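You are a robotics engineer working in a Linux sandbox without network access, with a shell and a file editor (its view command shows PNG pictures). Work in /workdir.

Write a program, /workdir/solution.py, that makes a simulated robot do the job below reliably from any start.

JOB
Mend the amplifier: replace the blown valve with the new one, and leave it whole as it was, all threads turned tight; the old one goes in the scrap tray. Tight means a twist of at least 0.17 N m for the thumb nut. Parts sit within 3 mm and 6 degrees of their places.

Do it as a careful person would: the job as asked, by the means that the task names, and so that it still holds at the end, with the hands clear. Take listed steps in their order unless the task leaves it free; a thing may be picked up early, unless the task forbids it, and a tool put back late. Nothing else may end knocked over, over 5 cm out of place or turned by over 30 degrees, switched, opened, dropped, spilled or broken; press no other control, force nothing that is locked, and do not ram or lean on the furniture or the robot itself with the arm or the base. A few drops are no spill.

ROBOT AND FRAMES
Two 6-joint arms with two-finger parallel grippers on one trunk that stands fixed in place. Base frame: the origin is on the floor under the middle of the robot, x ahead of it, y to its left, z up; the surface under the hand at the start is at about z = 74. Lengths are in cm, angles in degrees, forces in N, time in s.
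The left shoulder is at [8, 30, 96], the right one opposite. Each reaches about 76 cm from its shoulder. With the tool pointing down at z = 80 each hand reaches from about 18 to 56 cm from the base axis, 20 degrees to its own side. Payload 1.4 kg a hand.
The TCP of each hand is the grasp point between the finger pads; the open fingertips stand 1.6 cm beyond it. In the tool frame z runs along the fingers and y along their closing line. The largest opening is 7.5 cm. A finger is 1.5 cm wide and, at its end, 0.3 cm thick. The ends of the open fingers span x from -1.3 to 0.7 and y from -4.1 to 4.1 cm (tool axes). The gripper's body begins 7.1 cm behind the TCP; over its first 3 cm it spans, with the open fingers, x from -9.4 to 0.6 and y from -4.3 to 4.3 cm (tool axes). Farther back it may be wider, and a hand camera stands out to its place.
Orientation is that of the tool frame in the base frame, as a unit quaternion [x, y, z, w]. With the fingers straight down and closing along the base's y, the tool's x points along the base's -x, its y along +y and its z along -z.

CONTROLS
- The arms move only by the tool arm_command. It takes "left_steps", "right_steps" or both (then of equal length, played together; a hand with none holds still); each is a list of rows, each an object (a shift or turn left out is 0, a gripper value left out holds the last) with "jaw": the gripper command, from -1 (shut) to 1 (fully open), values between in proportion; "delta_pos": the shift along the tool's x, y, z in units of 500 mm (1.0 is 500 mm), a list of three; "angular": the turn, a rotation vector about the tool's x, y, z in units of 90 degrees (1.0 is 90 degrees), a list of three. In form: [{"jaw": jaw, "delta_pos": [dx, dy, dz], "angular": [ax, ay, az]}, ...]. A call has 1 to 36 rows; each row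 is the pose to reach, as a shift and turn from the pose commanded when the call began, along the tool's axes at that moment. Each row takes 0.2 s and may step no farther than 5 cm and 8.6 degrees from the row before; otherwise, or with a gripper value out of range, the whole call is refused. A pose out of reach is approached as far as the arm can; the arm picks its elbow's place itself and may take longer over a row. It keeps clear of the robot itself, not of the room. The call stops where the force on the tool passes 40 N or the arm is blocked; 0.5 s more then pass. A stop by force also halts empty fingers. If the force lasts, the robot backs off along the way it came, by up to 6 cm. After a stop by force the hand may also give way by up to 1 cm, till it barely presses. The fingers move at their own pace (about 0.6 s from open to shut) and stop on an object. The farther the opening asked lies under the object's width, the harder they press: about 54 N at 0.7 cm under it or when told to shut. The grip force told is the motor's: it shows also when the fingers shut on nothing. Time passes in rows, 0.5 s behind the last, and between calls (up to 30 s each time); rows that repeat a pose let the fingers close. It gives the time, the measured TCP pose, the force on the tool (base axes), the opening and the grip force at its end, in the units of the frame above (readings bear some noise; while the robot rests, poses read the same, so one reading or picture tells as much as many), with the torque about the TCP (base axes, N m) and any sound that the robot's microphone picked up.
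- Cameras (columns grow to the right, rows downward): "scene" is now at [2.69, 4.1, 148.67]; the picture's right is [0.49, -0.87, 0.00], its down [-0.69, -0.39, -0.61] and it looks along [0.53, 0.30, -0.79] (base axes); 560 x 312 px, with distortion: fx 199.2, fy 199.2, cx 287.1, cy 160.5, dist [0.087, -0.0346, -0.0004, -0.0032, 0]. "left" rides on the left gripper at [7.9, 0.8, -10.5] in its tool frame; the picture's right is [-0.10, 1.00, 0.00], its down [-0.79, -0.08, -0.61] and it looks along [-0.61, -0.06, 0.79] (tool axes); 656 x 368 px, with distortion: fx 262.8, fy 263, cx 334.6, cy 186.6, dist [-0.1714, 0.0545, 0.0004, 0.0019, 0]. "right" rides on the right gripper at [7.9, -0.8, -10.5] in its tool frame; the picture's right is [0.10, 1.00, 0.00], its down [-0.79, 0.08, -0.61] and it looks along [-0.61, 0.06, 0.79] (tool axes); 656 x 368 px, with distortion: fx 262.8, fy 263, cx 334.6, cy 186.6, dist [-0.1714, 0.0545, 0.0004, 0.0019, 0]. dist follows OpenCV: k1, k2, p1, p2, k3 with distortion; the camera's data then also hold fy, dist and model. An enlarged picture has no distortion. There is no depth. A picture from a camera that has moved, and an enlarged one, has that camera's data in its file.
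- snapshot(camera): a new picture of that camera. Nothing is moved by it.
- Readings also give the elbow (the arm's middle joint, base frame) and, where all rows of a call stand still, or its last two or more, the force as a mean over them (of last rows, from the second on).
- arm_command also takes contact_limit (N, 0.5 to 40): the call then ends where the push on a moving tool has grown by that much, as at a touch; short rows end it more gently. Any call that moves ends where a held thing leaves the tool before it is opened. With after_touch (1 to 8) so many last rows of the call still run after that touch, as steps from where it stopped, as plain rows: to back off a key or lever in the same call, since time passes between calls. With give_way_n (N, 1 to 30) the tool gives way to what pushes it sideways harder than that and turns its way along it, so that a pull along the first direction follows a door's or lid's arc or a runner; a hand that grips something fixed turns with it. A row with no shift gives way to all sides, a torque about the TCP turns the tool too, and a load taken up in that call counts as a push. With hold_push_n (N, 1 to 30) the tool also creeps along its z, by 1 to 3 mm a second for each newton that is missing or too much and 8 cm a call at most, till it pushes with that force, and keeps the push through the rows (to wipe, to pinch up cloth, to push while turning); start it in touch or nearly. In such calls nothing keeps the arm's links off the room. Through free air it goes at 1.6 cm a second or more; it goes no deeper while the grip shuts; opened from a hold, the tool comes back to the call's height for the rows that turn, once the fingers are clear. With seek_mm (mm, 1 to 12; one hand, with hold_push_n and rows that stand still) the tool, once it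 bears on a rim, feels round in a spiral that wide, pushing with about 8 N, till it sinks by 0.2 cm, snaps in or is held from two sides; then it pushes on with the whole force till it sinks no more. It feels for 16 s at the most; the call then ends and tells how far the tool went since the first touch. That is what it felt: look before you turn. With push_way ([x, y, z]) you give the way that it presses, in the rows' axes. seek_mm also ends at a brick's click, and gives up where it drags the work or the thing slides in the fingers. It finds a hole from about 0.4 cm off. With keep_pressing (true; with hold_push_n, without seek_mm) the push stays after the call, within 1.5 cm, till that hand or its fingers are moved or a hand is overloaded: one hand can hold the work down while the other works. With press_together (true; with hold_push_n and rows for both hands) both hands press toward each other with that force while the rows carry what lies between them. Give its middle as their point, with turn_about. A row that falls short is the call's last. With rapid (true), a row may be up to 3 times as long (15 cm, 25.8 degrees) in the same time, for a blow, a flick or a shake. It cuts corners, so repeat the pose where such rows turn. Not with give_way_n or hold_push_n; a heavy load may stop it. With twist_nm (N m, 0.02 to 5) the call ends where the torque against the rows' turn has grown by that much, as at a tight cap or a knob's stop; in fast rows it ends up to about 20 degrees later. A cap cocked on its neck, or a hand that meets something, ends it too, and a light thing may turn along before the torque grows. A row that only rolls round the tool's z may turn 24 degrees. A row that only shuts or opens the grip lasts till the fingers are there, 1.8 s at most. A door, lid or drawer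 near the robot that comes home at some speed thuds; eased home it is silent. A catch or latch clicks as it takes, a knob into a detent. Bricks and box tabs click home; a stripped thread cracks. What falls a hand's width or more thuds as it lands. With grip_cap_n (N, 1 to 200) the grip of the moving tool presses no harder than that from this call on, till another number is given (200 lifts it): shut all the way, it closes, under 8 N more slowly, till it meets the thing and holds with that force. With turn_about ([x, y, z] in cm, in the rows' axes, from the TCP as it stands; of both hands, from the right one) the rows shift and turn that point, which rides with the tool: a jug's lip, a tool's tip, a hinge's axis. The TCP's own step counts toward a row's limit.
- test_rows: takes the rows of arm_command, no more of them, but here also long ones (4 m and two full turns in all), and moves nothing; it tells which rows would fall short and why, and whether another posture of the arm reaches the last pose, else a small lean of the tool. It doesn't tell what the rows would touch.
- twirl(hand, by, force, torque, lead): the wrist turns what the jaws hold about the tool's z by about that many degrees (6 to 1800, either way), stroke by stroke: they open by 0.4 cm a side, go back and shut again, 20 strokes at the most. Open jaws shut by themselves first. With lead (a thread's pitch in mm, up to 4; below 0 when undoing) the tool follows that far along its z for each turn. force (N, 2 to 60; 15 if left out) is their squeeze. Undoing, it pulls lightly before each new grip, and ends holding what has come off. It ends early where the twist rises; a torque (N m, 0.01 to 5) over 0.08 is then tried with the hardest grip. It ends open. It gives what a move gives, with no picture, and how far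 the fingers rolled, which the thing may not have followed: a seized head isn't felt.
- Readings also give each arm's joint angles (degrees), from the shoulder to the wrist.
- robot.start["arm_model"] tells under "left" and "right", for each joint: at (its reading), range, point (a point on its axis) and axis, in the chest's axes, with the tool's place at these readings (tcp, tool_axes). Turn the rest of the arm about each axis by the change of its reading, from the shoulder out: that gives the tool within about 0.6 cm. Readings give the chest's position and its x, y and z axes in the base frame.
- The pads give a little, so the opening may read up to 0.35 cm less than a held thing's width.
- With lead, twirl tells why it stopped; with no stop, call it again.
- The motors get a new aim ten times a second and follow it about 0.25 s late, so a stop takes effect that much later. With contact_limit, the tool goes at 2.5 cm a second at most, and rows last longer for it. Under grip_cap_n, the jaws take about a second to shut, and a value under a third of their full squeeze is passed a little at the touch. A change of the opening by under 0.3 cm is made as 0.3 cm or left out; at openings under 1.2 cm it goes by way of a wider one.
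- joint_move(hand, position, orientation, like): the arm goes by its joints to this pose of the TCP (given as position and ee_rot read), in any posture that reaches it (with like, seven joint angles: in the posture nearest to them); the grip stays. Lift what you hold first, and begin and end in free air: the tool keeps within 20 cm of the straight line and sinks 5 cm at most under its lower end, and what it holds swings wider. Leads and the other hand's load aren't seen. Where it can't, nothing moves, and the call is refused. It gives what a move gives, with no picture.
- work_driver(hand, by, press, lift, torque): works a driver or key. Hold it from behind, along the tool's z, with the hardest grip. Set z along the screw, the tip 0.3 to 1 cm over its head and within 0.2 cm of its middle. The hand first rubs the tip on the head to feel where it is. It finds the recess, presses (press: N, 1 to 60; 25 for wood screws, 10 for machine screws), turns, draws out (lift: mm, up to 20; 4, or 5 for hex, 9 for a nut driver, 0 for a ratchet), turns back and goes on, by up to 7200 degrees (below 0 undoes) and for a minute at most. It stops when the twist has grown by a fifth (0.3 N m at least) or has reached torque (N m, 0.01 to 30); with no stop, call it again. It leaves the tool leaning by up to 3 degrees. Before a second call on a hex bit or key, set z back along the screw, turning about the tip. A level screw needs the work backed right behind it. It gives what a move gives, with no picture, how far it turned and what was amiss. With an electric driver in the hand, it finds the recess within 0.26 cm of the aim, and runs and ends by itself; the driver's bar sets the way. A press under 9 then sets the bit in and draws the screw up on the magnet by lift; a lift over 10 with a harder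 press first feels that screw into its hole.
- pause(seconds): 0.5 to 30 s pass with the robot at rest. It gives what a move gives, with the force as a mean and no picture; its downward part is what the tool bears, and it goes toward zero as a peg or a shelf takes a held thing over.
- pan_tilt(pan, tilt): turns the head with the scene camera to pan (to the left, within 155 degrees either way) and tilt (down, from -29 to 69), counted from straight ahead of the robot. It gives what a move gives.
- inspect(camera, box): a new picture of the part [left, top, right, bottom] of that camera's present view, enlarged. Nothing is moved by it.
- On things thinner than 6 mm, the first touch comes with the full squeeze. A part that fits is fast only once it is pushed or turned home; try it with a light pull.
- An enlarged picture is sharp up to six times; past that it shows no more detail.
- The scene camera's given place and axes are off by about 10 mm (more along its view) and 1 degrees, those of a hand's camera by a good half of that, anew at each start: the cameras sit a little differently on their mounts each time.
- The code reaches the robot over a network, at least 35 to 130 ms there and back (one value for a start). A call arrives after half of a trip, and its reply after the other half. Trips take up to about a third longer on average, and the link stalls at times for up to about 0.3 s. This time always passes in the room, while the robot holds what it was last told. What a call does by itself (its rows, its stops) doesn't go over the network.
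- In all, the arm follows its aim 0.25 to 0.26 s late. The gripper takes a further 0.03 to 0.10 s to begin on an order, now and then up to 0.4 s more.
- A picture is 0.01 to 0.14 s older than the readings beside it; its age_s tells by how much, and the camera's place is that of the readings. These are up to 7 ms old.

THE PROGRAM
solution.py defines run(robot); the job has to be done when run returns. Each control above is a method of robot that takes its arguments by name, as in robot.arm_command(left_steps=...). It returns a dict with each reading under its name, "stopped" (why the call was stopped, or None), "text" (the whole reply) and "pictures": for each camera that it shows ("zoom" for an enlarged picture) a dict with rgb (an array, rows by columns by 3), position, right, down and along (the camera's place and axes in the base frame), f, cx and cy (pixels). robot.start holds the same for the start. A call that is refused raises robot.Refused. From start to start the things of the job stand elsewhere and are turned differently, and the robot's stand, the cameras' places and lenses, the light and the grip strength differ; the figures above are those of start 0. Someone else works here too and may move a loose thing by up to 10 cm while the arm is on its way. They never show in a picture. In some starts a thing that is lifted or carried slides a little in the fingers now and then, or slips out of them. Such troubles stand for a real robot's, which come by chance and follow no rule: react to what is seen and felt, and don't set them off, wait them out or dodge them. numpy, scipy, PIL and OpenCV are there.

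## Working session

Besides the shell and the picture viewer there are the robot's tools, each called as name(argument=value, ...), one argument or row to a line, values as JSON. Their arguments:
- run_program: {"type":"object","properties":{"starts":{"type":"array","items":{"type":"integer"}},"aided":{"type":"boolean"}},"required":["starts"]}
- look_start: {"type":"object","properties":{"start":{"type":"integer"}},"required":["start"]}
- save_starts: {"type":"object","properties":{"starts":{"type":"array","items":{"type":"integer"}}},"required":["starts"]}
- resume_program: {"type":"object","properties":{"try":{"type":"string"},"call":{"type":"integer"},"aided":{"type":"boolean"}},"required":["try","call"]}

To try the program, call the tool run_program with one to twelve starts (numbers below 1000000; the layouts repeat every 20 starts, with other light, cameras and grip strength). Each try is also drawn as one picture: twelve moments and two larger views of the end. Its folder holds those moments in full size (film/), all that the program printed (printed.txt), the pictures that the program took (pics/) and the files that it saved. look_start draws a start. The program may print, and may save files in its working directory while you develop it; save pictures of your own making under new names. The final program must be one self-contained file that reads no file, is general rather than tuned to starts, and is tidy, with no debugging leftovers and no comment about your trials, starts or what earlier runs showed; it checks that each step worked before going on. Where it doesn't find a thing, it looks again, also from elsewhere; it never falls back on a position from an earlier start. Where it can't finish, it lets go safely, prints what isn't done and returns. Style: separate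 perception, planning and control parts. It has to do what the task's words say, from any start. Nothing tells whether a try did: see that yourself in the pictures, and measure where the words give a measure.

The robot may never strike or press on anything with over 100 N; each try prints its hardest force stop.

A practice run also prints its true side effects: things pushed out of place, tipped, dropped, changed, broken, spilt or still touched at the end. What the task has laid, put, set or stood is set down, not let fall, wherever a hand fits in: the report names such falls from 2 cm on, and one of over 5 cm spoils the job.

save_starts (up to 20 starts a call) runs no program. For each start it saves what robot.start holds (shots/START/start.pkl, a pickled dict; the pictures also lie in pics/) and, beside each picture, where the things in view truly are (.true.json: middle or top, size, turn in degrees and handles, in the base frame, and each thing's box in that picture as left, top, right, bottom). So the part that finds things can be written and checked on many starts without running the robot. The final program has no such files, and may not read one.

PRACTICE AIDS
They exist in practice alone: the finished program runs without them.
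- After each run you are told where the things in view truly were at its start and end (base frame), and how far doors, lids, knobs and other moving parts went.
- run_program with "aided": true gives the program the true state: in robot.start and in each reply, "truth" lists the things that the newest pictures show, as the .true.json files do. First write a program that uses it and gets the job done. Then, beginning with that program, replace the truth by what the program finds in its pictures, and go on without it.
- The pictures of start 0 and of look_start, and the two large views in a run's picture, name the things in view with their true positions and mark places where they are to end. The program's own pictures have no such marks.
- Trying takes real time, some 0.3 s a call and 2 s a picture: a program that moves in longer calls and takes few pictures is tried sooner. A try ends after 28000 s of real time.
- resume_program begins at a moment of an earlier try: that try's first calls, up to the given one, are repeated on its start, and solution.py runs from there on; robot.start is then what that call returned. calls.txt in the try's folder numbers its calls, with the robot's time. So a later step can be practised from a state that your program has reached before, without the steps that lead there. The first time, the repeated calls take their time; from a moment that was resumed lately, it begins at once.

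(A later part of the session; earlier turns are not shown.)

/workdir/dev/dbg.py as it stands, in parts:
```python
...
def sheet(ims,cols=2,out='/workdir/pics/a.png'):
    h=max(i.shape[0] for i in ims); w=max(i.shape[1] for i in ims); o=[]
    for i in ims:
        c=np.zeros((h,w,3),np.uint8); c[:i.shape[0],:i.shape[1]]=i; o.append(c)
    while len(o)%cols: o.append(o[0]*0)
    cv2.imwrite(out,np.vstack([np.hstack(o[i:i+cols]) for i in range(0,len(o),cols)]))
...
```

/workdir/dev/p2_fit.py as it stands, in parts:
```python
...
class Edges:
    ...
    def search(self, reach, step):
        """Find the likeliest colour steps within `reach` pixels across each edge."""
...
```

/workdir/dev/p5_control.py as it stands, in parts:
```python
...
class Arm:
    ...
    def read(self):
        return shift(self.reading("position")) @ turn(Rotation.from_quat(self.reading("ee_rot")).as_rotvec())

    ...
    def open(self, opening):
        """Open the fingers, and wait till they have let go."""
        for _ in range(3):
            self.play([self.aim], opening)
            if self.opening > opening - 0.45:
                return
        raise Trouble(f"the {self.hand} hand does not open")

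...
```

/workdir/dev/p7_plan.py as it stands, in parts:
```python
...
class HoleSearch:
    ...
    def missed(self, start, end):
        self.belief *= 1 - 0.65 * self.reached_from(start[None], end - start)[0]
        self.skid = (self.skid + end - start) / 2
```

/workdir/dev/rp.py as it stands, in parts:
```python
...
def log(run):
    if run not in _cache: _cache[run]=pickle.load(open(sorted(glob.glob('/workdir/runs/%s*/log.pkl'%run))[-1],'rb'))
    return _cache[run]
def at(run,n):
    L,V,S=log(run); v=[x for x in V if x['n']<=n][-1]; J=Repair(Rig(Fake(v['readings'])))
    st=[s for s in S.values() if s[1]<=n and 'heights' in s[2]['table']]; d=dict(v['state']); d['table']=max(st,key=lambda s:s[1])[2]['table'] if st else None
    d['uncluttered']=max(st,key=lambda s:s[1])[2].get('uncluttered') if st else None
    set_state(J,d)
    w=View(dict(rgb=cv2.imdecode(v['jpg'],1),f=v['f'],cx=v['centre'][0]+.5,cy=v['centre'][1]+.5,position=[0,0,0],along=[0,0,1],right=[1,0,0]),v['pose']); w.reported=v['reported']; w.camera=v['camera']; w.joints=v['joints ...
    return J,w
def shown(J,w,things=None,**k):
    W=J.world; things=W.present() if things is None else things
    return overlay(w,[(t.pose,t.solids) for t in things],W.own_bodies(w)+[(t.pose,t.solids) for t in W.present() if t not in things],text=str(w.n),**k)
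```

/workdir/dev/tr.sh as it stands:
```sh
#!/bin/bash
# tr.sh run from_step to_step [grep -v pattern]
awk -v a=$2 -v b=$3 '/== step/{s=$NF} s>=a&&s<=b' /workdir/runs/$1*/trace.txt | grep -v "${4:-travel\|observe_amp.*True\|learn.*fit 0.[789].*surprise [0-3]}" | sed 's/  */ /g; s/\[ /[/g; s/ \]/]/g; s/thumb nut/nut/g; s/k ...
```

View /workdir/runs/035_start85/film.png

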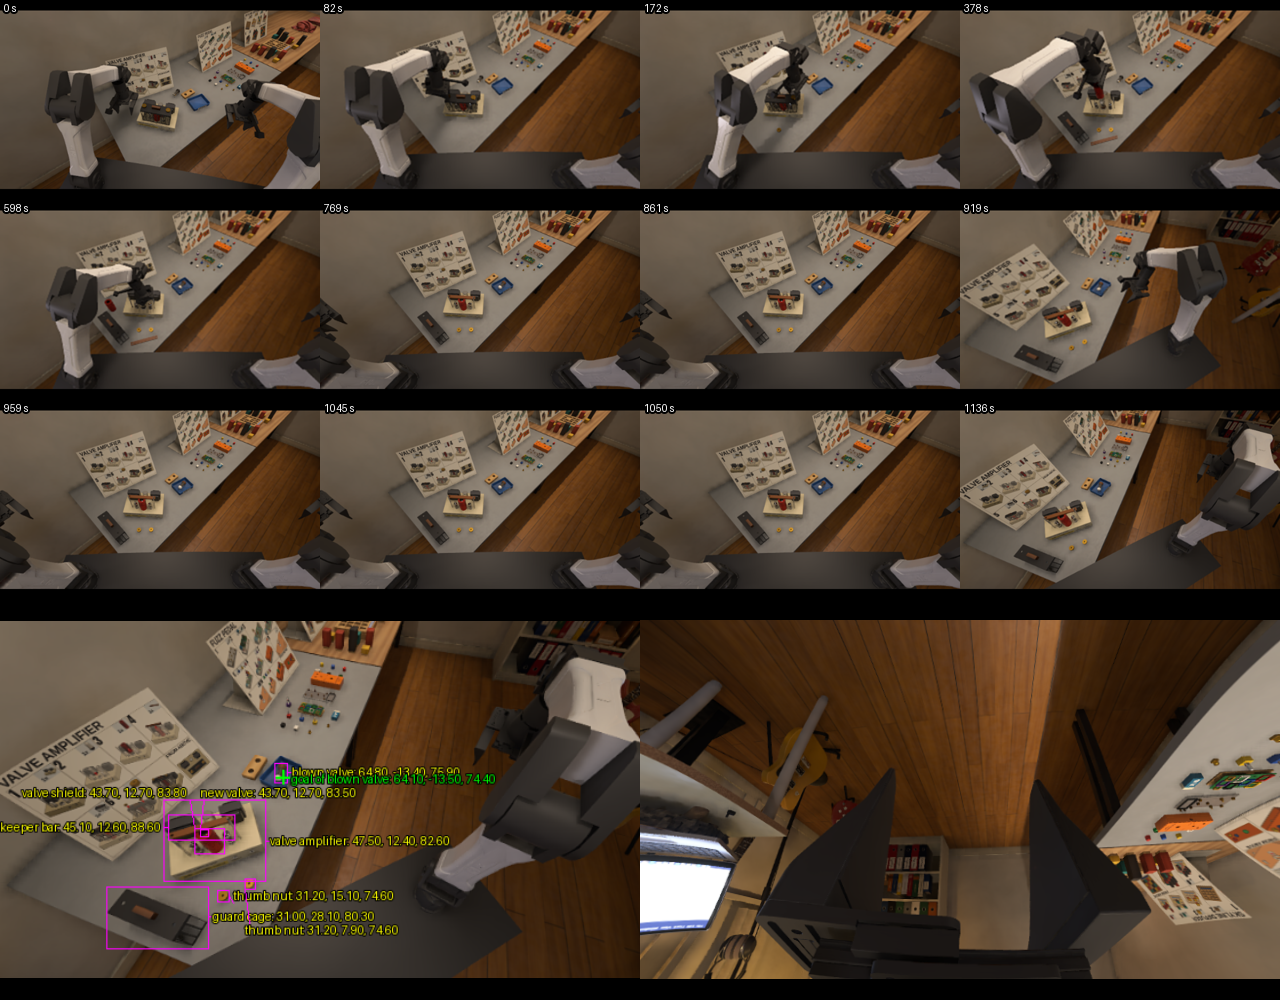

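```bash
cd /workdir/dev; W=220 ./tr.sh 035_start85 9 10 "observe_amp" | cut -c1-220 | awk 'NR<85'; sed -n 1,131p p3_models.py | grep -n -i -E "bar|stud|SHIELD" 
```

```text
 431 647.7 == step 9
 431 647.7 fit_part(bar)
 431 647.7 bring(bar, ., l13)
 431 647.7 transfer(bar, .) -> l13 cost 1.2 
 431 647.7 grasp(bar, l13, @[24.9 11. 74.])
 432 651.5 travel(left, @[25. 10.9 80.3], 3.10) -> None 
 433 651.5 fit_resting(view433, bar, @[24.9 11. 74.], 0.60, 4) -> fit 0.99/160 
 433 651.5 sight(bar, left) -> bar at [24.71 11.68 74.53] err [-0.39 0.18 0.13] tilt 0.3/0 
 435 652.6 fit_resting(view435, bar, @[24.7 11.7 74.1], 0.60, 4) -> fit 0.59/81 
 436 652.6 find_in(view436, bar) -> bar at [24.71 11.68 74.53] err [2.91 -5.52 0.13] tilt 0.3/0 cpu 2.0
 436 652.6 !! TROUBLE the bar is not where it was
 436 652.6 recover(bar)
 436 652.6 back_off()
 438 660.6 travel(left, @[23.2 54.6 102.]) -> None 
 442 662.5 survey((amplifier), (bar))
 446 663.7 learn scene fit 0.96/540 surprise 0.9
 447 663.7 fit_resting(view447, bar, @[22.3 15.9 74.], 0.80, 8) -> fit 1.00/131 
 447 663.7 find_near(scene, bar, @[21.7 16.5 74.]) -> bar at [21.82 17.29 74.44] err [0.02 0.09 0.04] tilt 0.1/0 
 447 663.7 find_in(view445, bar) -> bar at [21.82 17.29 74.44] err [0.02 0.09 0.04] tilt 0.1/0 
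 450 666.0 fit_part(bar)
 450 666.0 bring(bar, ., l13)
 450 666.0 transfer(bar, .) -> l13 cost 1.3 
 450 666.0 grasp(bar, l13, @[21.8 17.3 74.])
 451 672.3 travel(left, @[21.9 17.2 80.3], 3.10) -> None 
 452 672.3 fit_resting(view452, bar, @[21.8 17.3 74.], 0.60, 4) -> fit 0.99/157 
 452 672.3 sight(bar, left) -> bar at [21.43 17.31 74.54] err [-0.37 0.11 0.14] tilt 0.2/0 
 455 674.2 fit_resting(view455, bar, @[21.4 17.3 74.1], 0.60, 4) -> fit 0.99/142 
 455 674.2 seems_moved(left, bar) -> False bar at [21.43 17.31 74.54] err [-0.37 0.11 0.14] tilt 0.2/0 
 460 679.8 close 35 width 1.71 grip 29.2
 460 679.8 -> True bar at [21.43 17.31 74.54] err [-0.47 0.11 0.14] tilt 0.2/0 
 460 679.8 lift(left, bar)
 462 682.6 -> bar at [21.32 17.43 78.86] err [-0.48 0.13 0.26] tilt 0.4/0 
 462 682.6 transfer(bar, .) -> l13 cost 2.7 
 462 682.6 mate(left, bar, @[43.8 13.2 88.1])
 463 690.0 travel(left, @[43.8 13.3 95.1]) -> None 
 464 690.0 learn left fit 0.93/239 surprise 2.0
 465 690.0 fit_gripped(view465, bar, 0.25, 2.50) -> fit 0.98/89 
 465 690.0 sight_load(left, bar) -> bar at [43.94 13.3 93.68] err [0.04 0.6 0.08] tilt 0.3/0 
 467 692.5 lower (3.50,4.10) -> [-0.04 -0.09 3.7] F [-1.3 0.7 0.2] [([43.6, 12.6, 92.3], 0)]
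 468 692.5 learn left fit 0.93/230 surprise 1.5
 472 701.5 wiggle (2.36,0.35) -> [0.16 0.32 3.09] F [0.3 -0.4 3.7] [([44.0, 12.3, 91.7], 2)]
 472 701.5 missed([0.03 -0.04], [0.16 0.32]) -> None 
 474 704.7 missed([-0.01 -0.14], [0.03 -0.1]) -> None 
 477 712.9 wiggle (2.31,0.55) -> [0.08 0.26 3.01] F [1.3 -0.7 5.2] [([44.0, 12.4, 91.7], 1)]
 477 712.9 missed([0.02 -0.01], [0.08 0.26]) -> None 
 479 716.0 missed([0.04 -0.08], [0.05 -0.02]) -> None 
 482 724.2 wiggle (2.27,0.70) -> [-0.01 0.48 2.97] F [-2.3 1.4 2.2] [([44.3, 12.5, 91.7], 2)]
 482 724.2 missed([-0. -0.12], [-0.01 0.48]) -> None 
 484 727.4 missed([-0.03 -0.14], [0.09 -0.05]) -> None 
 487 735.5 wiggle (2.27,0.70) -> [-0.08 -0.19 2.87] F [-1. 1.6 1.7] [([43.6, 12.6, 91.6], 1)]
 487 735.5 missed([0.04 -0.11], [-0.08 -0.19]) -> None 
 489 738.7 missed([-0.05 -0.03], [0.05 0.01]) -> None 
 492 746.9 wiggle (2.25,0.70) -> [-0.37 1. 2.14] F [0.7 0.9 -1.1] [([44.9, 12.8, 90.8], 2)]
 493 748.3 lower (2.20,2.80) -> [-0.43 1.13 2.1] F [-2.2 -0.7 -0.8] [([45.0, 12.8, 90.8], 1)]
 495 751.6 lower (-0.60,0.90) -> [-0.4 1.19 -0.11] F [2.6 0. 4.3] [([45.0, 12.8, 88.6], 1)]
 496 756.6 wiggle (-0.60,0.30) -> [-0.23 1.24 -0.16] F [0.3 0.5 2.1] [([45.1, 12.6, 88.6], 1)]
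 497 757.6 -> bar at [43.76 13.17 88.55] err [-1.34 0.57 -0.05] tilt 0.0/1 
 500 760.8 release(left, bar, amplifier) -> bar at [43.76 13.17 88.55] err [-1.34 0.57 -0.05] tilt 0.0/0 
 500 760.8 check_seated(left, bar)
 501 760.8 learn left fit 0.65/249 surprise 2.2
 502 760.8 fit_seated(view502, bar) -> fit 0.26/25 
 502 760.8 !! TROUBLE the bar does not sit right
 502 760.8 recover(bar)
 502 760.8 back_off()
 504 765.3 travel(left, @[23.2 54.6 102.]) -> None 
 509 767.1 fit_seated(view509, bar) -> fit 0.47/69 
 509 767.1 survey((amplifier), (bar))
 513 768.6 learn scene fit 0.88/494 surprise 0.6
 514 768.6 find_near(scene, bar, @[78.8 38.3 74.]) -> bar at [43.76 13.16 88.55] err [-1.34 0.56 -0.05] tilt 0.0/0 
 515 768.6 find_near(scene, bar, @[91.8 -26.5 74.]) -> bar at [43.76 13.16 88.55] err [-1.34 0.56 -0.05] tilt 0.0/0 
 516 768.6 fit_resting(view516, bar, @[99.4 -28.2 74.], 0.80, 8) -> fit 0.35/38 
 516 768.6 find_near(scene, bar, @[99.4 -28.2 74.]) -> bar at [43.76 13.16 88.55] err [-1.34 0.56 -0.05] tilt 0.0/0 
 517 768.6 find_near(scene, bar, @[107.6 -49.5 74.]) -> bar at [43.76 13.16 88.55] err [-1.34 0.56 -0.05] tilt 0.0/0 
 517 768.6 find_in(view512, bar) -> bar at [43.76 13.16 88.55] err [-1.34 0.56 -0.05] tilt 0.0/0 
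 520 771.2 fit_part(bar)
 520 771.2 bring(bar, ., l13)
 520 771.2 survey((amplifier,bar))
 524 773.1 learn scene fit 0.88/493 surprise 0.5
 525 773.1 find_near(scene, bar, @[50.6 1.2 74.]) -> bar at [43.76 13.16 88.55] err [-1.34 0.56 -0.05] tilt 0.0/0 
 526 773.1 find_near(scene, bar, @[91.8 -26.5 74.]) -> bar at [43.76 13.16 88.55] err [-1.34 0.56 -0.05] tilt 0.0/0 
 527 773.1 fit_resting(view527, bar, @[99.4 -28.2 74.], 0.80, 8) -> fit 0.35/38 
 527 773.1 find_near(scene, bar, @[99.4 -28.2 74.]) -> bar at [43.76 13.16 88.55] err [-1.34 0.56 -0.05] tilt 0.0/0 
 528 773.1 find_near(scene, bar, @[107.6 -49.5 74.]) -> bar at [43.76 13.16 88.55] err [-1.34 0.56 -0.05] tilt 0.0/0 
 528 773.1 find_in(view523, bar) -> bar at [43.76 13.16 88.55] err [-1.34 0.56 -0.05] tilt 0.0/0 
10:STUD_X, STUD_TOP = 6.8, 17.3
13:SHIELD_HEIGHT = 8.8
14:BAR_HEIGHT = 0.8
27:    Cylinder(side * STUD_X, 0, 0.295, DECK, STUD_TOP - 0.1, "steel"),
56:SHIELD = [Cylinder(0, 0, 2.04, 0, SHIELD_HEIGHT, "red"), disc(0, 0, 1.09, SHIELD_HEIGHT, "maroon")]
57:BAR = [box((-7.59, 7.59), (-0.89, 0.89), (0, BAR_HEIGHT), "brown")] + [
58:    disc(x, 0, 0.4, BAR_HEIGHT, "groove") for x in (-STUD_X, STUD_X)]
```

```bash
cd /workdir/dev; cat > /tmp/a.py <<'E'
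exec(open('/workdir/dev/rp.py').read())
run='035_start85'
L,V,S=log(run)
for i in list(range(219,226))+list(range(457,498)):
    r=L[i][2]; t=[t for t in r.get('truth') or [] if t['name']=='keeper bar' and 'centre' in t]
    print(i+1,L[i][0],[(x['centre'],x['yaw'],x['tilt'],x['size']) for x in t],r.get('left_position'),r.get('left_contact_force'))
ims=[]
for n in (223,465,468,501):
    J,w=at(run,n); ims.append(shown(J,w))
sheet(ims,2)
E
OMP_NUM_THREADS=1 python3 /tmp/a.py
```

```text
220 arm_command [([43.7, 12.7, 88.6], -94.0, 0, [15.2, 1.8, 0.8])] [43.63, 12.38, 90.17] [-3.3, -0.3, 0.8]
221 arm_command [([43.7, 12.7, 88.6], -94.0, 0, [15.2, 1.8, 0.8])] [43.6, 12.39, 90.19] [-1.2, 0.4, 0.7]
222 inspect [([43.7, 12.7, 88.6], -94.0, 0, [15.2, 1.8, 0.8])] None None
223 inspect [([43.7, 12.7, 88.6], -94.0, 0, [15.2, 1.8, 0.8])] None None
224 arm_command [([43.7, 12.7, 90.2], -94.0, 0, [15.2, 1.8, 0.8])] [43.56, 12.36, 91.8] [-0.2, -0.9, -1.2]
225 arm_command [([43.6, 12.7, 93.1], -94.0, 1, [15.2, 1.8, 0.8])] [43.45, 12.31, 94.82] [0.4, -0.2, -5.2]
226 arm_command [([25.1, 11.4, 79.3], 105.0, 1, [15.2, 1.8, 0.8])] [24.61, 10.36, 80.66] [-3.4, 4.2, 2.6]
458 arm_command [([21.8, 17.2, 74.4], 102.0, 0, [15.2, 1.8, 0.8])] [21.37, 16.01, 75.69] [-1.2, 0.6, 6.6]
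459 arm_command [([21.8, 17.2, 74.4], 102.0, 0, [15.2, 1.8, 0.8])] [21.4, 16.0, 75.67] [-3.7, 1.7, 9.2]
460 arm_command [([21.9, 17.2, 74.4], 102.0, 0, [15.2, 1.8, 0.8])] [21.41, 16.04, 75.7] [-0.4, -3.6, 4.4]
461 arm_command [([21.9, 17.2, 76.0], 102.0, 0, [15.2, 1.8, 0.8])] [21.33, 16.05, 77.39] [1.7, -1.5, -3.2]
462 arm_command [([21.8, 17.3, 78.6], 102.0, 0, [15.2, 1.8, 0.8])] [21.28, 16.19, 79.96] [1.0, 0.0, -3.2]
463 arm_command [([43.9, 12.7, 93.6], -94.0, 0, [15.2, 1.8, 0.8])] [43.8, 12.47, 95.28] [3.6, 0.8, 0.9]
464 inspect [([43.9, 12.7, 93.6], -94.0, 0, [15.2, 1.8, 0.8])] None None
465 inspect [([43.9, 12.7, 93.6], -94.0, 0, [15.2, 1.8, 0.8])] None None
466 arm_command [([43.7, 12.6, 93.6], -94.0, 0, [15.2, 1.8, 0.8])] [43.63, 12.36, 95.13] [2.5, 1.0, 0.3]
467 arm_command [([43.6, 12.6, 92.3], -94.0, 0, [15.2, 1.8, 0.8])] [43.56, 12.35, 93.89] [-1.3, 0.7, 0.2]
468 inspect [([43.6, 12.6, 92.3], -94.0, 0, [15.2, 1.8, 0.8])] None None
469 arm_command [([43.6, 12.6, 92.9], -94.0, 0, [15.2, 1.8, 0.8])] [43.54, 12.33, 94.46] [-1.0, -0.1, -1.1]
470 arm_command [([43.6, 12.5, 92.1], -94.0, 0, [15.2, 1.8, 0.8])] [43.59, 12.29, 93.72] [-0.3, 0.1, 0.3]
471 arm_command [([43.7, 12.5, 91.7], -94.0, 1, [15.2, 1.8, 0.8])] [43.66, 12.34, 93.24] [1.4, -0.4, 5.3]
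472 arm_command [([44.0, 12.3, 91.7], -95.0, 2, [15.2, 1.8, 0.8])] [43.92, 12.14, 93.29] [0.3, -0.4, 3.7]
473 arm_command [([43.5, 12.4, 92.3], -95.0, 0, [15.2, 1.8, 0.8])] [43.52, 12.32, 93.87] [-2.3, -0.1, -1.9]
474 arm_command [([43.6, 12.4, 91.7], -95.0, 0, [15.2, 1.8, 0.8])] [43.56, 12.28, 93.22] [0.5, 0.0, 4.1]
475 arm_command [([43.7, 12.3, 92.5], -95.0, 0, [15.2, 1.8, 0.8])] [43.66, 12.28, 94.14] [-3.1, -0.6, -0.3]
476 arm_command [([43.6, 12.3, 91.7], -95.0, 0, [15.2, 1.8, 0.8])] [43.63, 12.24, 93.24] [1.1, -0.1, 5.7]
477 arm_command [([44.0, 12.4, 91.7], -95.0, 1, [15.2, 1.8, 0.8])] [43.91, 12.21, 93.26] [1.3, -0.7, 5.2]
478 arm_command [([43.7, 12.4, 92.3], -95.0, 0, [15.2, 1.8, 0.8])] [43.61, 12.26, 93.93] [-0.7, 0.3, -1.7]
479 arm_command [([43.7, 12.4, 91.7], -95.0, 0, [15.2, 1.8, 0.8])] [43.66, 12.24, 93.26] [3.9, 1.0, 5.7]
480 arm_command [([43.7, 12.4, 92.3], -95.0, 0, [15.2, 1.8, 0.8])] [43.59, 12.29, 93.89] [-5.4, 1.6, -2.6]
481 arm_command [([43.7, 12.4, 91.7], -95.0, 0, [15.2, 1.8, 0.8])] [43.63, 12.24, 93.23] [2.0, -0.1, 5.2]
482 arm_command [([44.3, 12.5, 91.7], -95.0, 2, [15.2, 1.8, 0.8])] [44.12, 12.27, 93.26] [-2.3, 1.4, 2.2]
483 arm_command [([43.7, 12.5, 92.4], -95.0, 1, [15.2, 1.8, 0.8])] [43.56, 12.31, 93.97] [-1.8, 0.7, -1.1]
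484 arm_command [([43.7, 12.3, 91.7], -95.0, 1, [15.2, 1.8, 0.8])] [43.63, 12.2, 93.24] [2.2, -0.4, 5.8]
485 arm_command [([43.7, 12.4, 92.5], -95.0, 0, [15.2, 1.8, 0.8])] [43.59, 12.24, 94.03] [-2.4, 0.9, -0.5]
486 arm_command [([43.7, 12.3, 91.7], -95.0, 0, [15.2, 1.8, 0.8])] [43.69, 12.21, 93.25] [1.8, -0.5, 4.0]
487 arm_command [([43.6, 12.6, 91.6], -95.0, 1, [15.2, 1.8, 0.8])] [43.51, 12.39, 93.15] [-1.0, 1.6, 1.7]
488 arm_command [([43.8, 12.5, 92.5], -95.0, 0, [15.2, 1.8, 0.8])] [43.68, 12.32, 94.05] [-2.5, 1.4, -0.6]
489 arm_command [([43.8, 12.4, 91.7], -95.0, 0, [15.2, 1.8, 0.8])] [43.71, 12.22, 93.22] [2.1, 0.0, 3.9]
490 arm_command [([43.8, 12.5, 92.3], -95.0, 0, [15.2, 1.8, 0.8])] [43.7, 12.27, 93.91] [-0.1, 0.1, -0.7]
491 arm_command [([43.8, 12.4, 91.7], -95.0, 0, [15.2, 1.8, 0.8])] [43.73, 12.22, 93.24] [1.7, 0.2, 4.3]
492 arm_command [([44.9, 12.8, 90.8], -94.0, 2, [15.2, 1.8, 0.8])] [44.67, 12.54, 92.47] [0.7, 0.9, -1.1]
493 arm_command [([45.0, 12.8, 90.8], -94.0, 1, [15.2, 1.8, 0.8])] [44.87, 12.58, 92.42] [-2.2, -0.7, -0.8]
494 arm_command [([45.0, 12.8, 89.5], -94.0, 1, [15.2, 1.8, 0.8])] [44.96, 12.62, 91.08] [-0.1, 0.6, -0.1]
495 arm_command [([45.0, 12.8, 88.6], -94.0, 1, [15.2, 1.8, 0.8])] [44.95, 12.54, 90.21] [2.6, 0.0, 4.3]
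496 arm_command [([45.1, 12.6, 88.6], -95.0, 1, [15.2, 1.8, 0.8])] [44.96, 12.41, 90.17] [0.3, 0.5, 2.1]
497 arm_command [([45.1, 12.6, 88.6], -95.0, 1, [15.2, 1.8, 0.8])] [44.97, 12.38, 90.21] [-0.6, 0.1, 0.4]
498 arm_command [([45.1, 12.6, 88.6], -95.0, 1, [15.2, 1.8, 0.8])] [44.97, 12.3, 90.2] [-5.1, 1.8, -1.2]
```

View /workdir/pics/a.png

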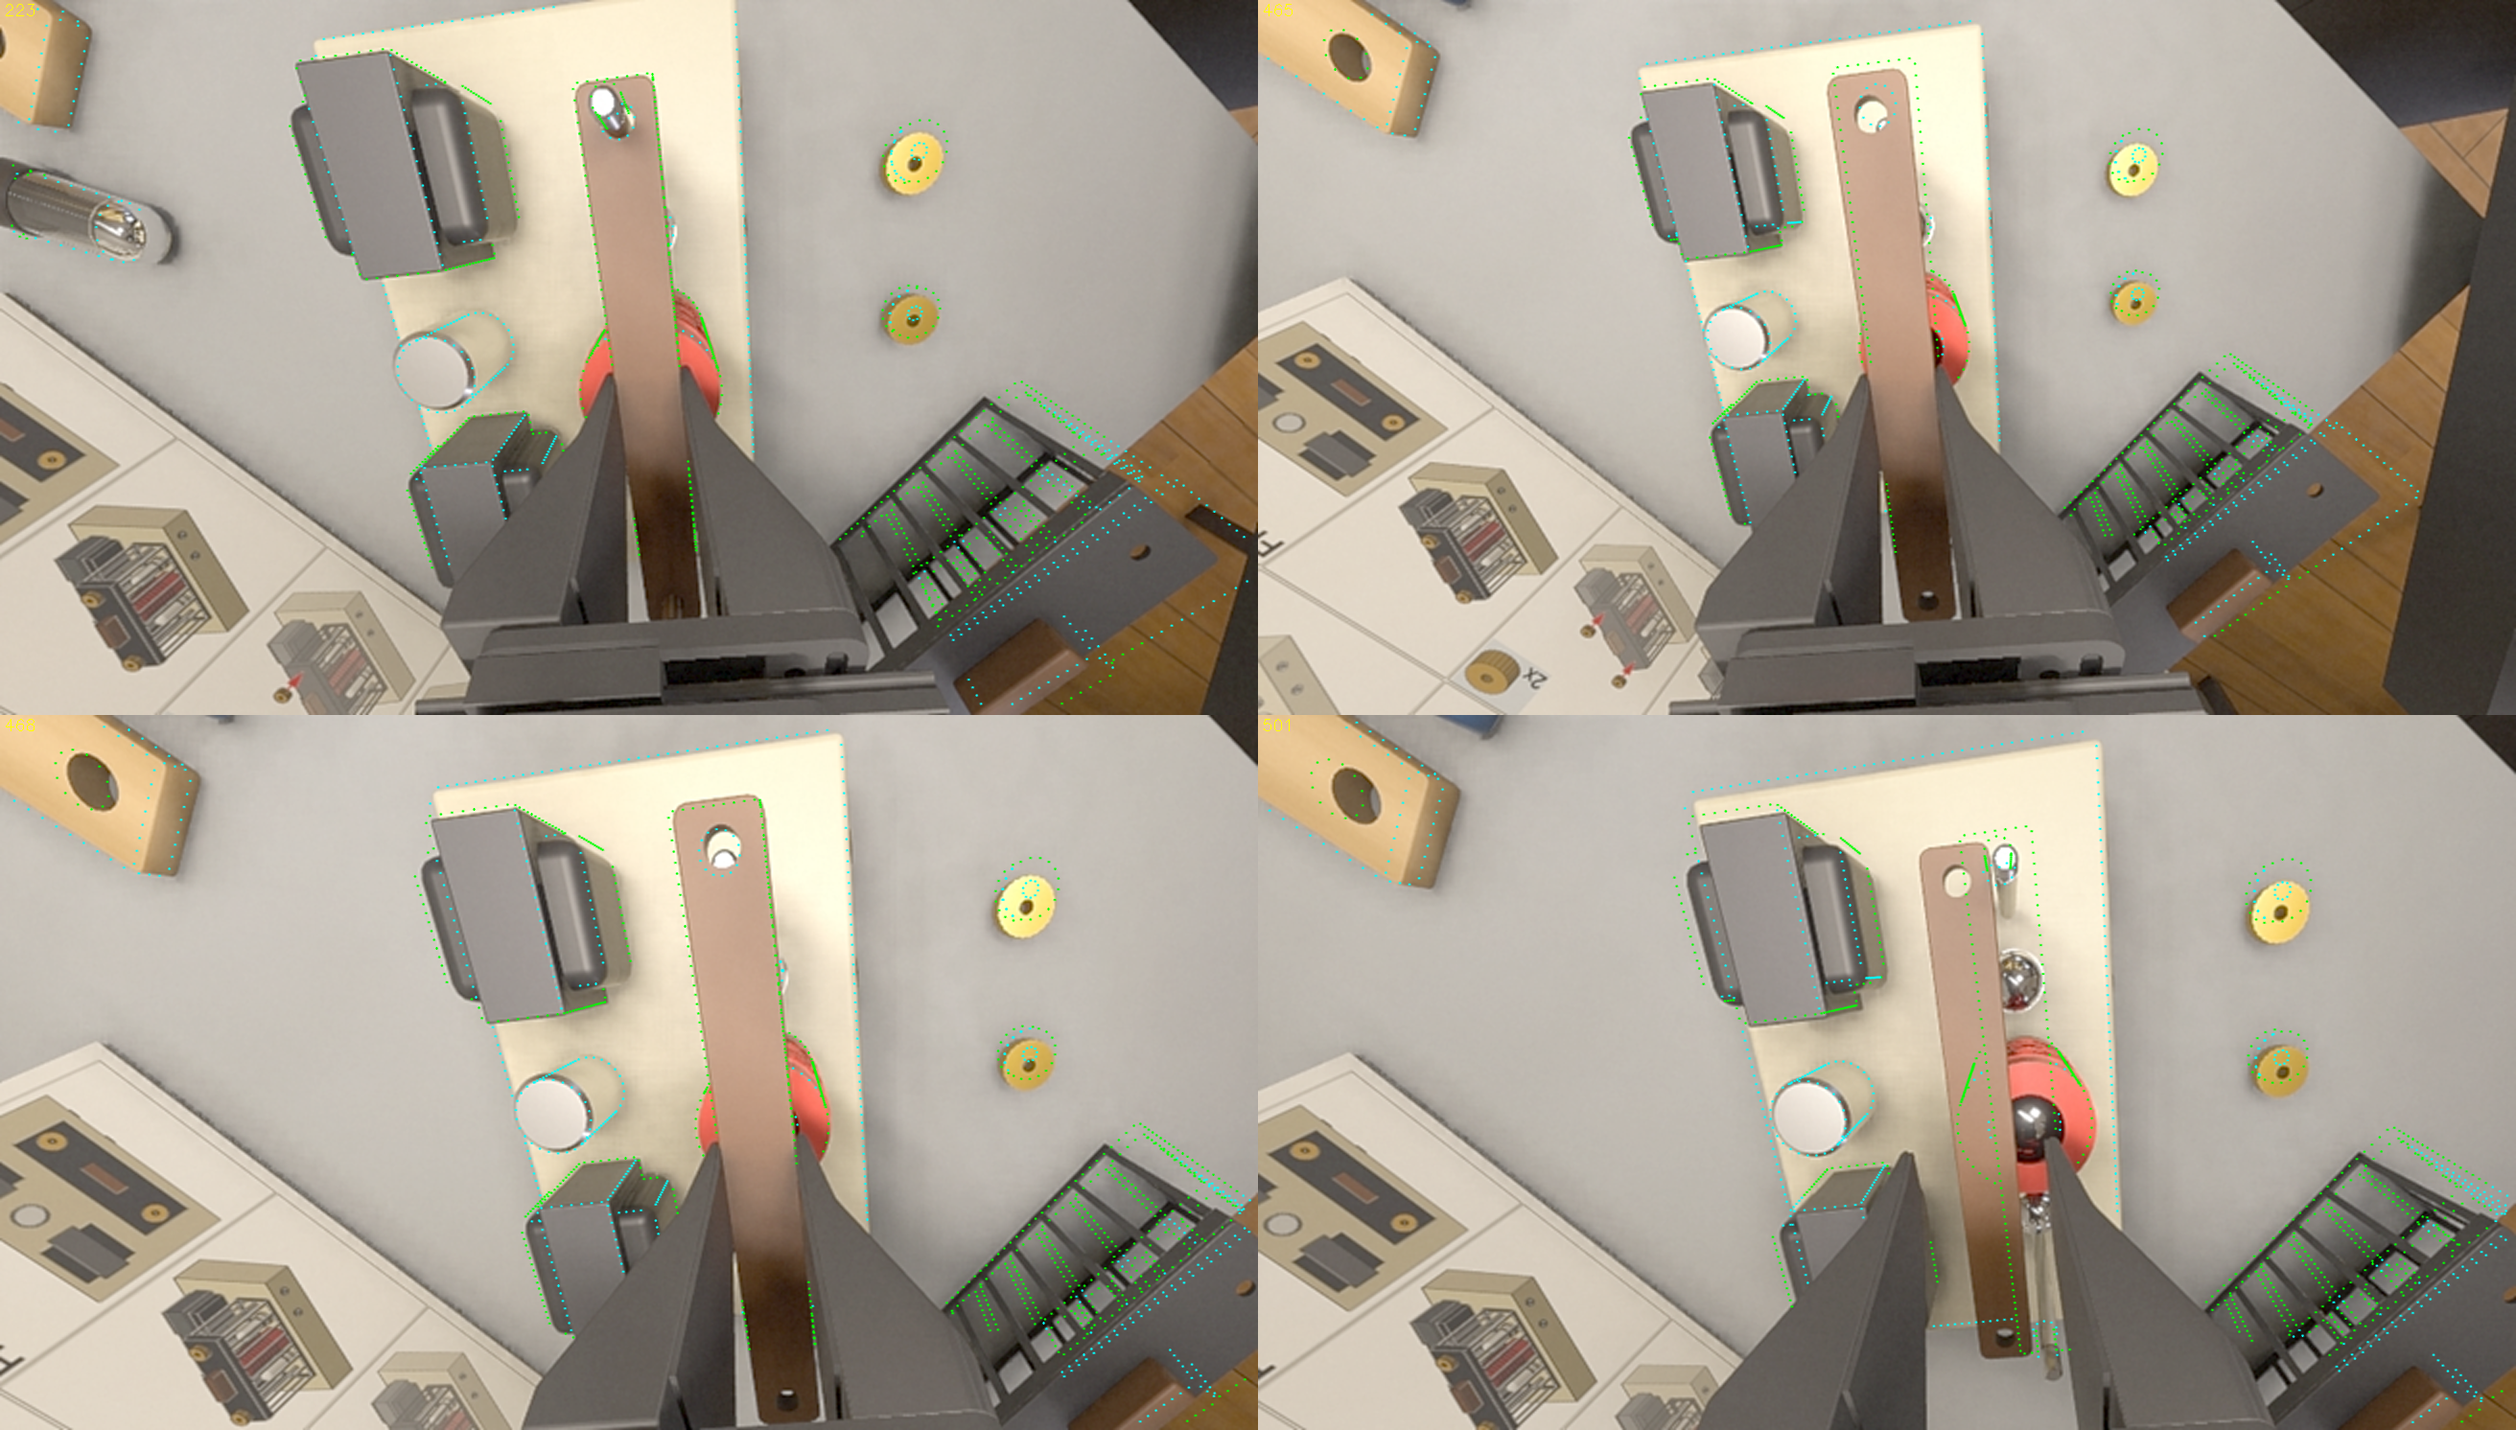

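```bash
cd /workdir/dev; cat > /tmp/a.py <<'E'
import glob,re,collections
res=collections.defaultdict(list)
for f in sorted(glob.glob('/workdir/runs/03[0-5]_*/trace.txt')+glob.glob('/workdir/runs/02[5-9]_*/trace.txt')):
    run=f.split('/')[3]; cur=None
    for l in open(f):
        m=re.search(r' mate\((\w+), ([a-z ]+),',l)
        if m: cur=[m.group(2),run,0,0,float(l.split()[1]),0]; res[m.group(2)].append(cur)
        elif cur:
            if 'missed(' in l: cur[2]+=1
            elif 'wiggle (' in l and 'wiggle (-0.6' not in l: cur[3]+=1
            elif re.search(r'^\s*\d+\s+[\d.]+\s+-> ',l) or 'TROUBLE' in l: cur[5]=float(l.split()[1])-cur[4]; cur=None
for k,v in res.items():
    print(k,len(v),' '.join('%d/%d'%(x[2],x[3]) for x in v))
    print('   ',[(x[1][:3]+x[1][9:],x[2]) for x in v if x[2]>=3])
E
python3 /tmp/a.py; cat p5_control.py
```

```text
new valve 26 0/0 8/0 0/0 4/0 0/0 14/0 14/0 6/0 0/0 0/0 0/0 0/0 0/0 7/0 0/0 1/0 1/0 0/0 1/0 0/0 0/0 0/0 2/0 0/0 0/0 2/0
    [('02631', 8), ('02640', 4), ('03144', 14), ('03144', 14), ('03148', 6), ('03350', 7)]
valve shield 25 0/0 0/0 1/0 0/0 0/0 0/0 0/0 0/0 0/0 0/0 0/0 0/0 0/0 0/0 0/0 0/0 0/0 0/0 0/0 0/0 0/0 0/0 0/0 0/0 0/0
    []
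keeper bar 24 4/3 0/1 0/0 0/1 2/1 0/1 14/8 0/0 2/1 0/0 0/0 0/1 0/1 4/4 2/2 0/1 0/2 8/5 6/3 0/0 0/1 0/0 2/2 0/1
    [('02625', 4), ('03148', 14), ('03353', 4), ('03585', 8), ('03587', 6)]
guard cage 28 0/0 0/0 1/0 0/0 0/0 0/0 0/0 0/0 0/0 0/0 0/0 2/0 0/0 0/0 0/0 0/0 0/0 0/0 0/0 0/0 0/0 0/0 0/0 0/0 0/0 0/0 0/0 0/0
    []
thumb nut 44 0/0 0/0 0/0 0/0 1/0 0/0 0/0 0/0 0/0 0/0 0/0 0/0 0/0 0/0 0/0 0/0 0/0 0/0 0/0 1/0 0/0 0/0 0/0 0/0 0/0 0/0 0/0 0/0 1/0 0/0 0/0 0/0 1/0 0/0 0/0 0/0 0/0 0/0 0/0 0/0 0/0 0/0 1/0 0/0
    []


# =============================================================================
# Control: the robot's calls, and moves to true poses
# =============================================================================

class Trouble(Exception):
    """A step did not work."""


class Rig:
    """The robot, its latest readings and its cameras."""

    def __init__(self, robot):
        self.robot, self.readings = robot, dict(robot.start)
        self.lenses, self.sounds = dict(robot.start["pictures"]), ""
        self.calibration = Calibration()
        self.arms = {hand: Arm(self, hand) for hand in HANDS}

    def call(self, name, **arguments):
        before = {hand: arm.joints for hand, arm in self.arms.items()}
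        try:
            reply = getattr(self.robot, name)(**arguments)
        except self.robot.Refused as refusal:
            raise Trouble(f"the robot refused {name}: {refusal}") from refusal
        self.readings.update(reply)
        self.sounds += str(reply.get("heard") or "")
        for hand, arm in self.arms.items():
            if np.abs(arm.joints - before[hand]).max() > 0.15:
                self.calibration.arm_moved(hand, arm.joints - before[hand])
        return reply

    def place_view(self, view):
        view.pose = self.calibration.true_camera(view.camera, view.reported, view.joints)
        return view

    def camera(self, camera):
        if camera == "scene":
            return self.calibration.true_camera(camera, camera_pose(self.lenses[camera]), None)
        return self.arms[camera].pose @ self.calibration.mount[camera]

    def picture(self, camera, points=None, margin=8):
        """A view of the whole field, or enlarged to some base-frame points."""
        lens = self.lenses[camera]
        size = np.array(lens["rgb"].shape[1::-1], float)
        low, high = np.zeros(2), size
        if points is not None:
            local = apply(inverse(self.camera(camera)), points)
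            flat = np.clip(local[:, :2] / np.maximum(local[:, 2:], 1), -1.5, 1.5)
            k1, k2 = lens.get("dist", (0, 0))[:2]
            square = (flat ** 2).sum(1, keepdims=True)
            pixels = lens["f"] * flat * (1 + k1 * square + k2 * square ** 2) + [lens["cx"], lens["cy"]]
            low, high = np.clip(pixels.min(0) - margin, 0, size), np.clip(pixels.max(0) + margin, 0, size)
            half = size * np.clip(((high - low) / size).max(), 1 / 6, 1) / 2
            middle = np.clip((low + high) / 2, half, size - half)
            low, high = middle - half, middle + half
        picture = self.call("inspect", camera=camera, box=[int(v) for v in np.rint(np.r_[low, high])])["pictures"]["zoom"]
        view = View(picture)
        view.camera, view.joints = camera, self.arms[camera].joints if camera in HANDS else None
        return self.place_view(view)

    def overview(self, pan):
        """Turn the head and take a picture of its whole field."""
        self.call("pan_tilt", pan=pan, tilt=57.0)
        self.lenses["scene"] = self.call("snapshot", camera="scene")["pictures"]["scene"]
        return self.picture("scene")


class Arm:
    """One arm. Poses given to it are true ones; `aim` is what its motors were last told."""

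    OPEN = 7.5
    STIFFNESS = np.array([80, 80, 80, 10, 10, 10])  # N m per radian

    def __init__(self, rig, hand):
        self.rig, self.hand = rig, hand
        self.aim = self.read
        self.droop = np.zeros(6)

    def reading(self, name):
        return np.array(self.rig.readings[f"{self.hand}_{name}"], float)

    @property
    def read(self):
        return shift(self.reading("position")) @ turn(Rotation.from_quat(self.reading("ee_rot")).as_rotvec())

    @property
    def joints(self):
        q, side = self.reading("joint angles"), SIDE[self.hand]
        return np.array([-side * q[0], q[1], q[3], q[4], side * (q[5] - 90), -side * q[6]])

    @property
    def true_joints(self):
        return self.joints + self.rig.calibration.joint_errors(self.hand)

    @property
    def pose(self):
        return self.rig.calibration.true_tool(self.hand, self.read, self.joints)

    @property
    def opening(self):
        return float(self.reading("width"))

    def aim_for(self, pose):
        return self.aim_at(self.rig.calibration.joints_for(self.hand, pose) + self.droop)

    def aim_at(self, joints):
        return arm_frames(self.hand, np.clip(joints, JOINT_RANGE[:, 0] + 0.5, JOINT_RANGE[:, 1] - 0.5))[-1]

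    def play(self, aims, opening=None, expected="torque grew", **options):
        """Send motor poses as rows. Returns False if the expected kind of stop ended them."""
        for first in range(0, len(aims), 36):
            rows = []
            for aim in aims[first:first + 36]:
                twist = to_twist(inverse(self.aim) @ aim)
                rows.append({"delta_pos": (twist[:3] / 50).tolist(), "angular": (twist[3:] * 2 / np.pi).tolist()})
                if opening is not None:
                    rows[-1]["jaw"] = float(np.clip(2 * opening / self.OPEN - 1, -1, 1))
            reply = self.rig.call("arm_command", **{self.hand + "_steps": rows}, **options)
            self.aim = self.read if reply["stopped"] or "out of reach" in reply["text"] else aim
            if expected in str(reply["stopped"]):
                return False
            if reply["stopped"]:
                raise Trouble(f"the {self.hand} arm was stopped ({reply['stopped']})")
        return True

    def follow(self, poses, step=3.5, opening=None, rest=0, **options):
        """Go through true poses on straight lines, at most `step` cm a row."""
        aims, last = [], self.aim
        for pose in poses:
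            goal = self.aim_for(pose)
            twist = to_twist(inverse(last) @ goal)
            distance, angle = gap(last, goal)
            count = max(1, int(np.ceil(max(distance / step, angle / 8.2))))
            aims += [last @ from_twist(twist * (i + 1) / count) for i in range(count)]
            last = goal
        self.play(aims + aims[-1:] * rest, opening, **options)

    def move(self, pose, **options):
        self.follow([pose], **options)

    def trim(self, pose, gain):
        """Learn from how far the joints have stayed short of a pose that they were told."""
        calibration = self.rig.calibration
        goal, told = calibration.joints_for(self.hand, pose), solve_arm(self.hand, self.aim)[0]
        self.droop = np.clip(told - goal + gain * (goal - calibration.joints_for(self.hand, self.pose)), -3, 3)

    def settle(self, pose, point=(0, 0, 0), distance=0.07, angle=0.5, tries=5):
        """Nudge the joints against their friction till a point of the tool is where `pose` has it."""
        for _ in range(tries):
            near = np.linalg.norm(apply(self.pose, point) - apply(pose, point)) < distance
            if near and gap(self.pose, pose)[1] < angle or self.reading("contact_force")[2] > 10:
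                return
            self.trim(pose, 0.9)
            self.play([self.aim_for(pose)])

    def relax(self):
        """Stop pressing on whatever the hand touches."""
        self.droop = np.zeros(6)
        self.move(self.pose, step=0.5)

    def push(self, pose, point, force):
        """Press down with a force at a base-frame point, without letting the tool leave `pose`."""
        joints = self.rig.calibration.joints_for(self.hand, pose)
        torques = joint_twists(self.hand, joints).T @ np.r_[-force * UP, np.cross(point, -force * UP)] / 100
        told = np.linspace(solve_arm(self.hand, self.aim)[0], joints + np.degrees(torques / self.STIFFNESS), 5)
        self.play([self.aim_at(joints) for joints in told[[1, 2, 3, 4, 4, 4]]], expected="blocked")

    def close(self, force):
        self.play([self.aim], 0, grip_cap_n=force)

    def open(self, opening):
        """Open the fingers, and wait till they have let go."""
        for _ in range(3):
            self.play([self.aim], opening)
            if self.opening > opening - 0.45:
                return
        raise Trouble(f"the {self.hand} hand does not open")

    def grips(self, width, slack=0.5):
        return abs(self.opening - width) < slack and self.reading("gripper_force") > 4
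```

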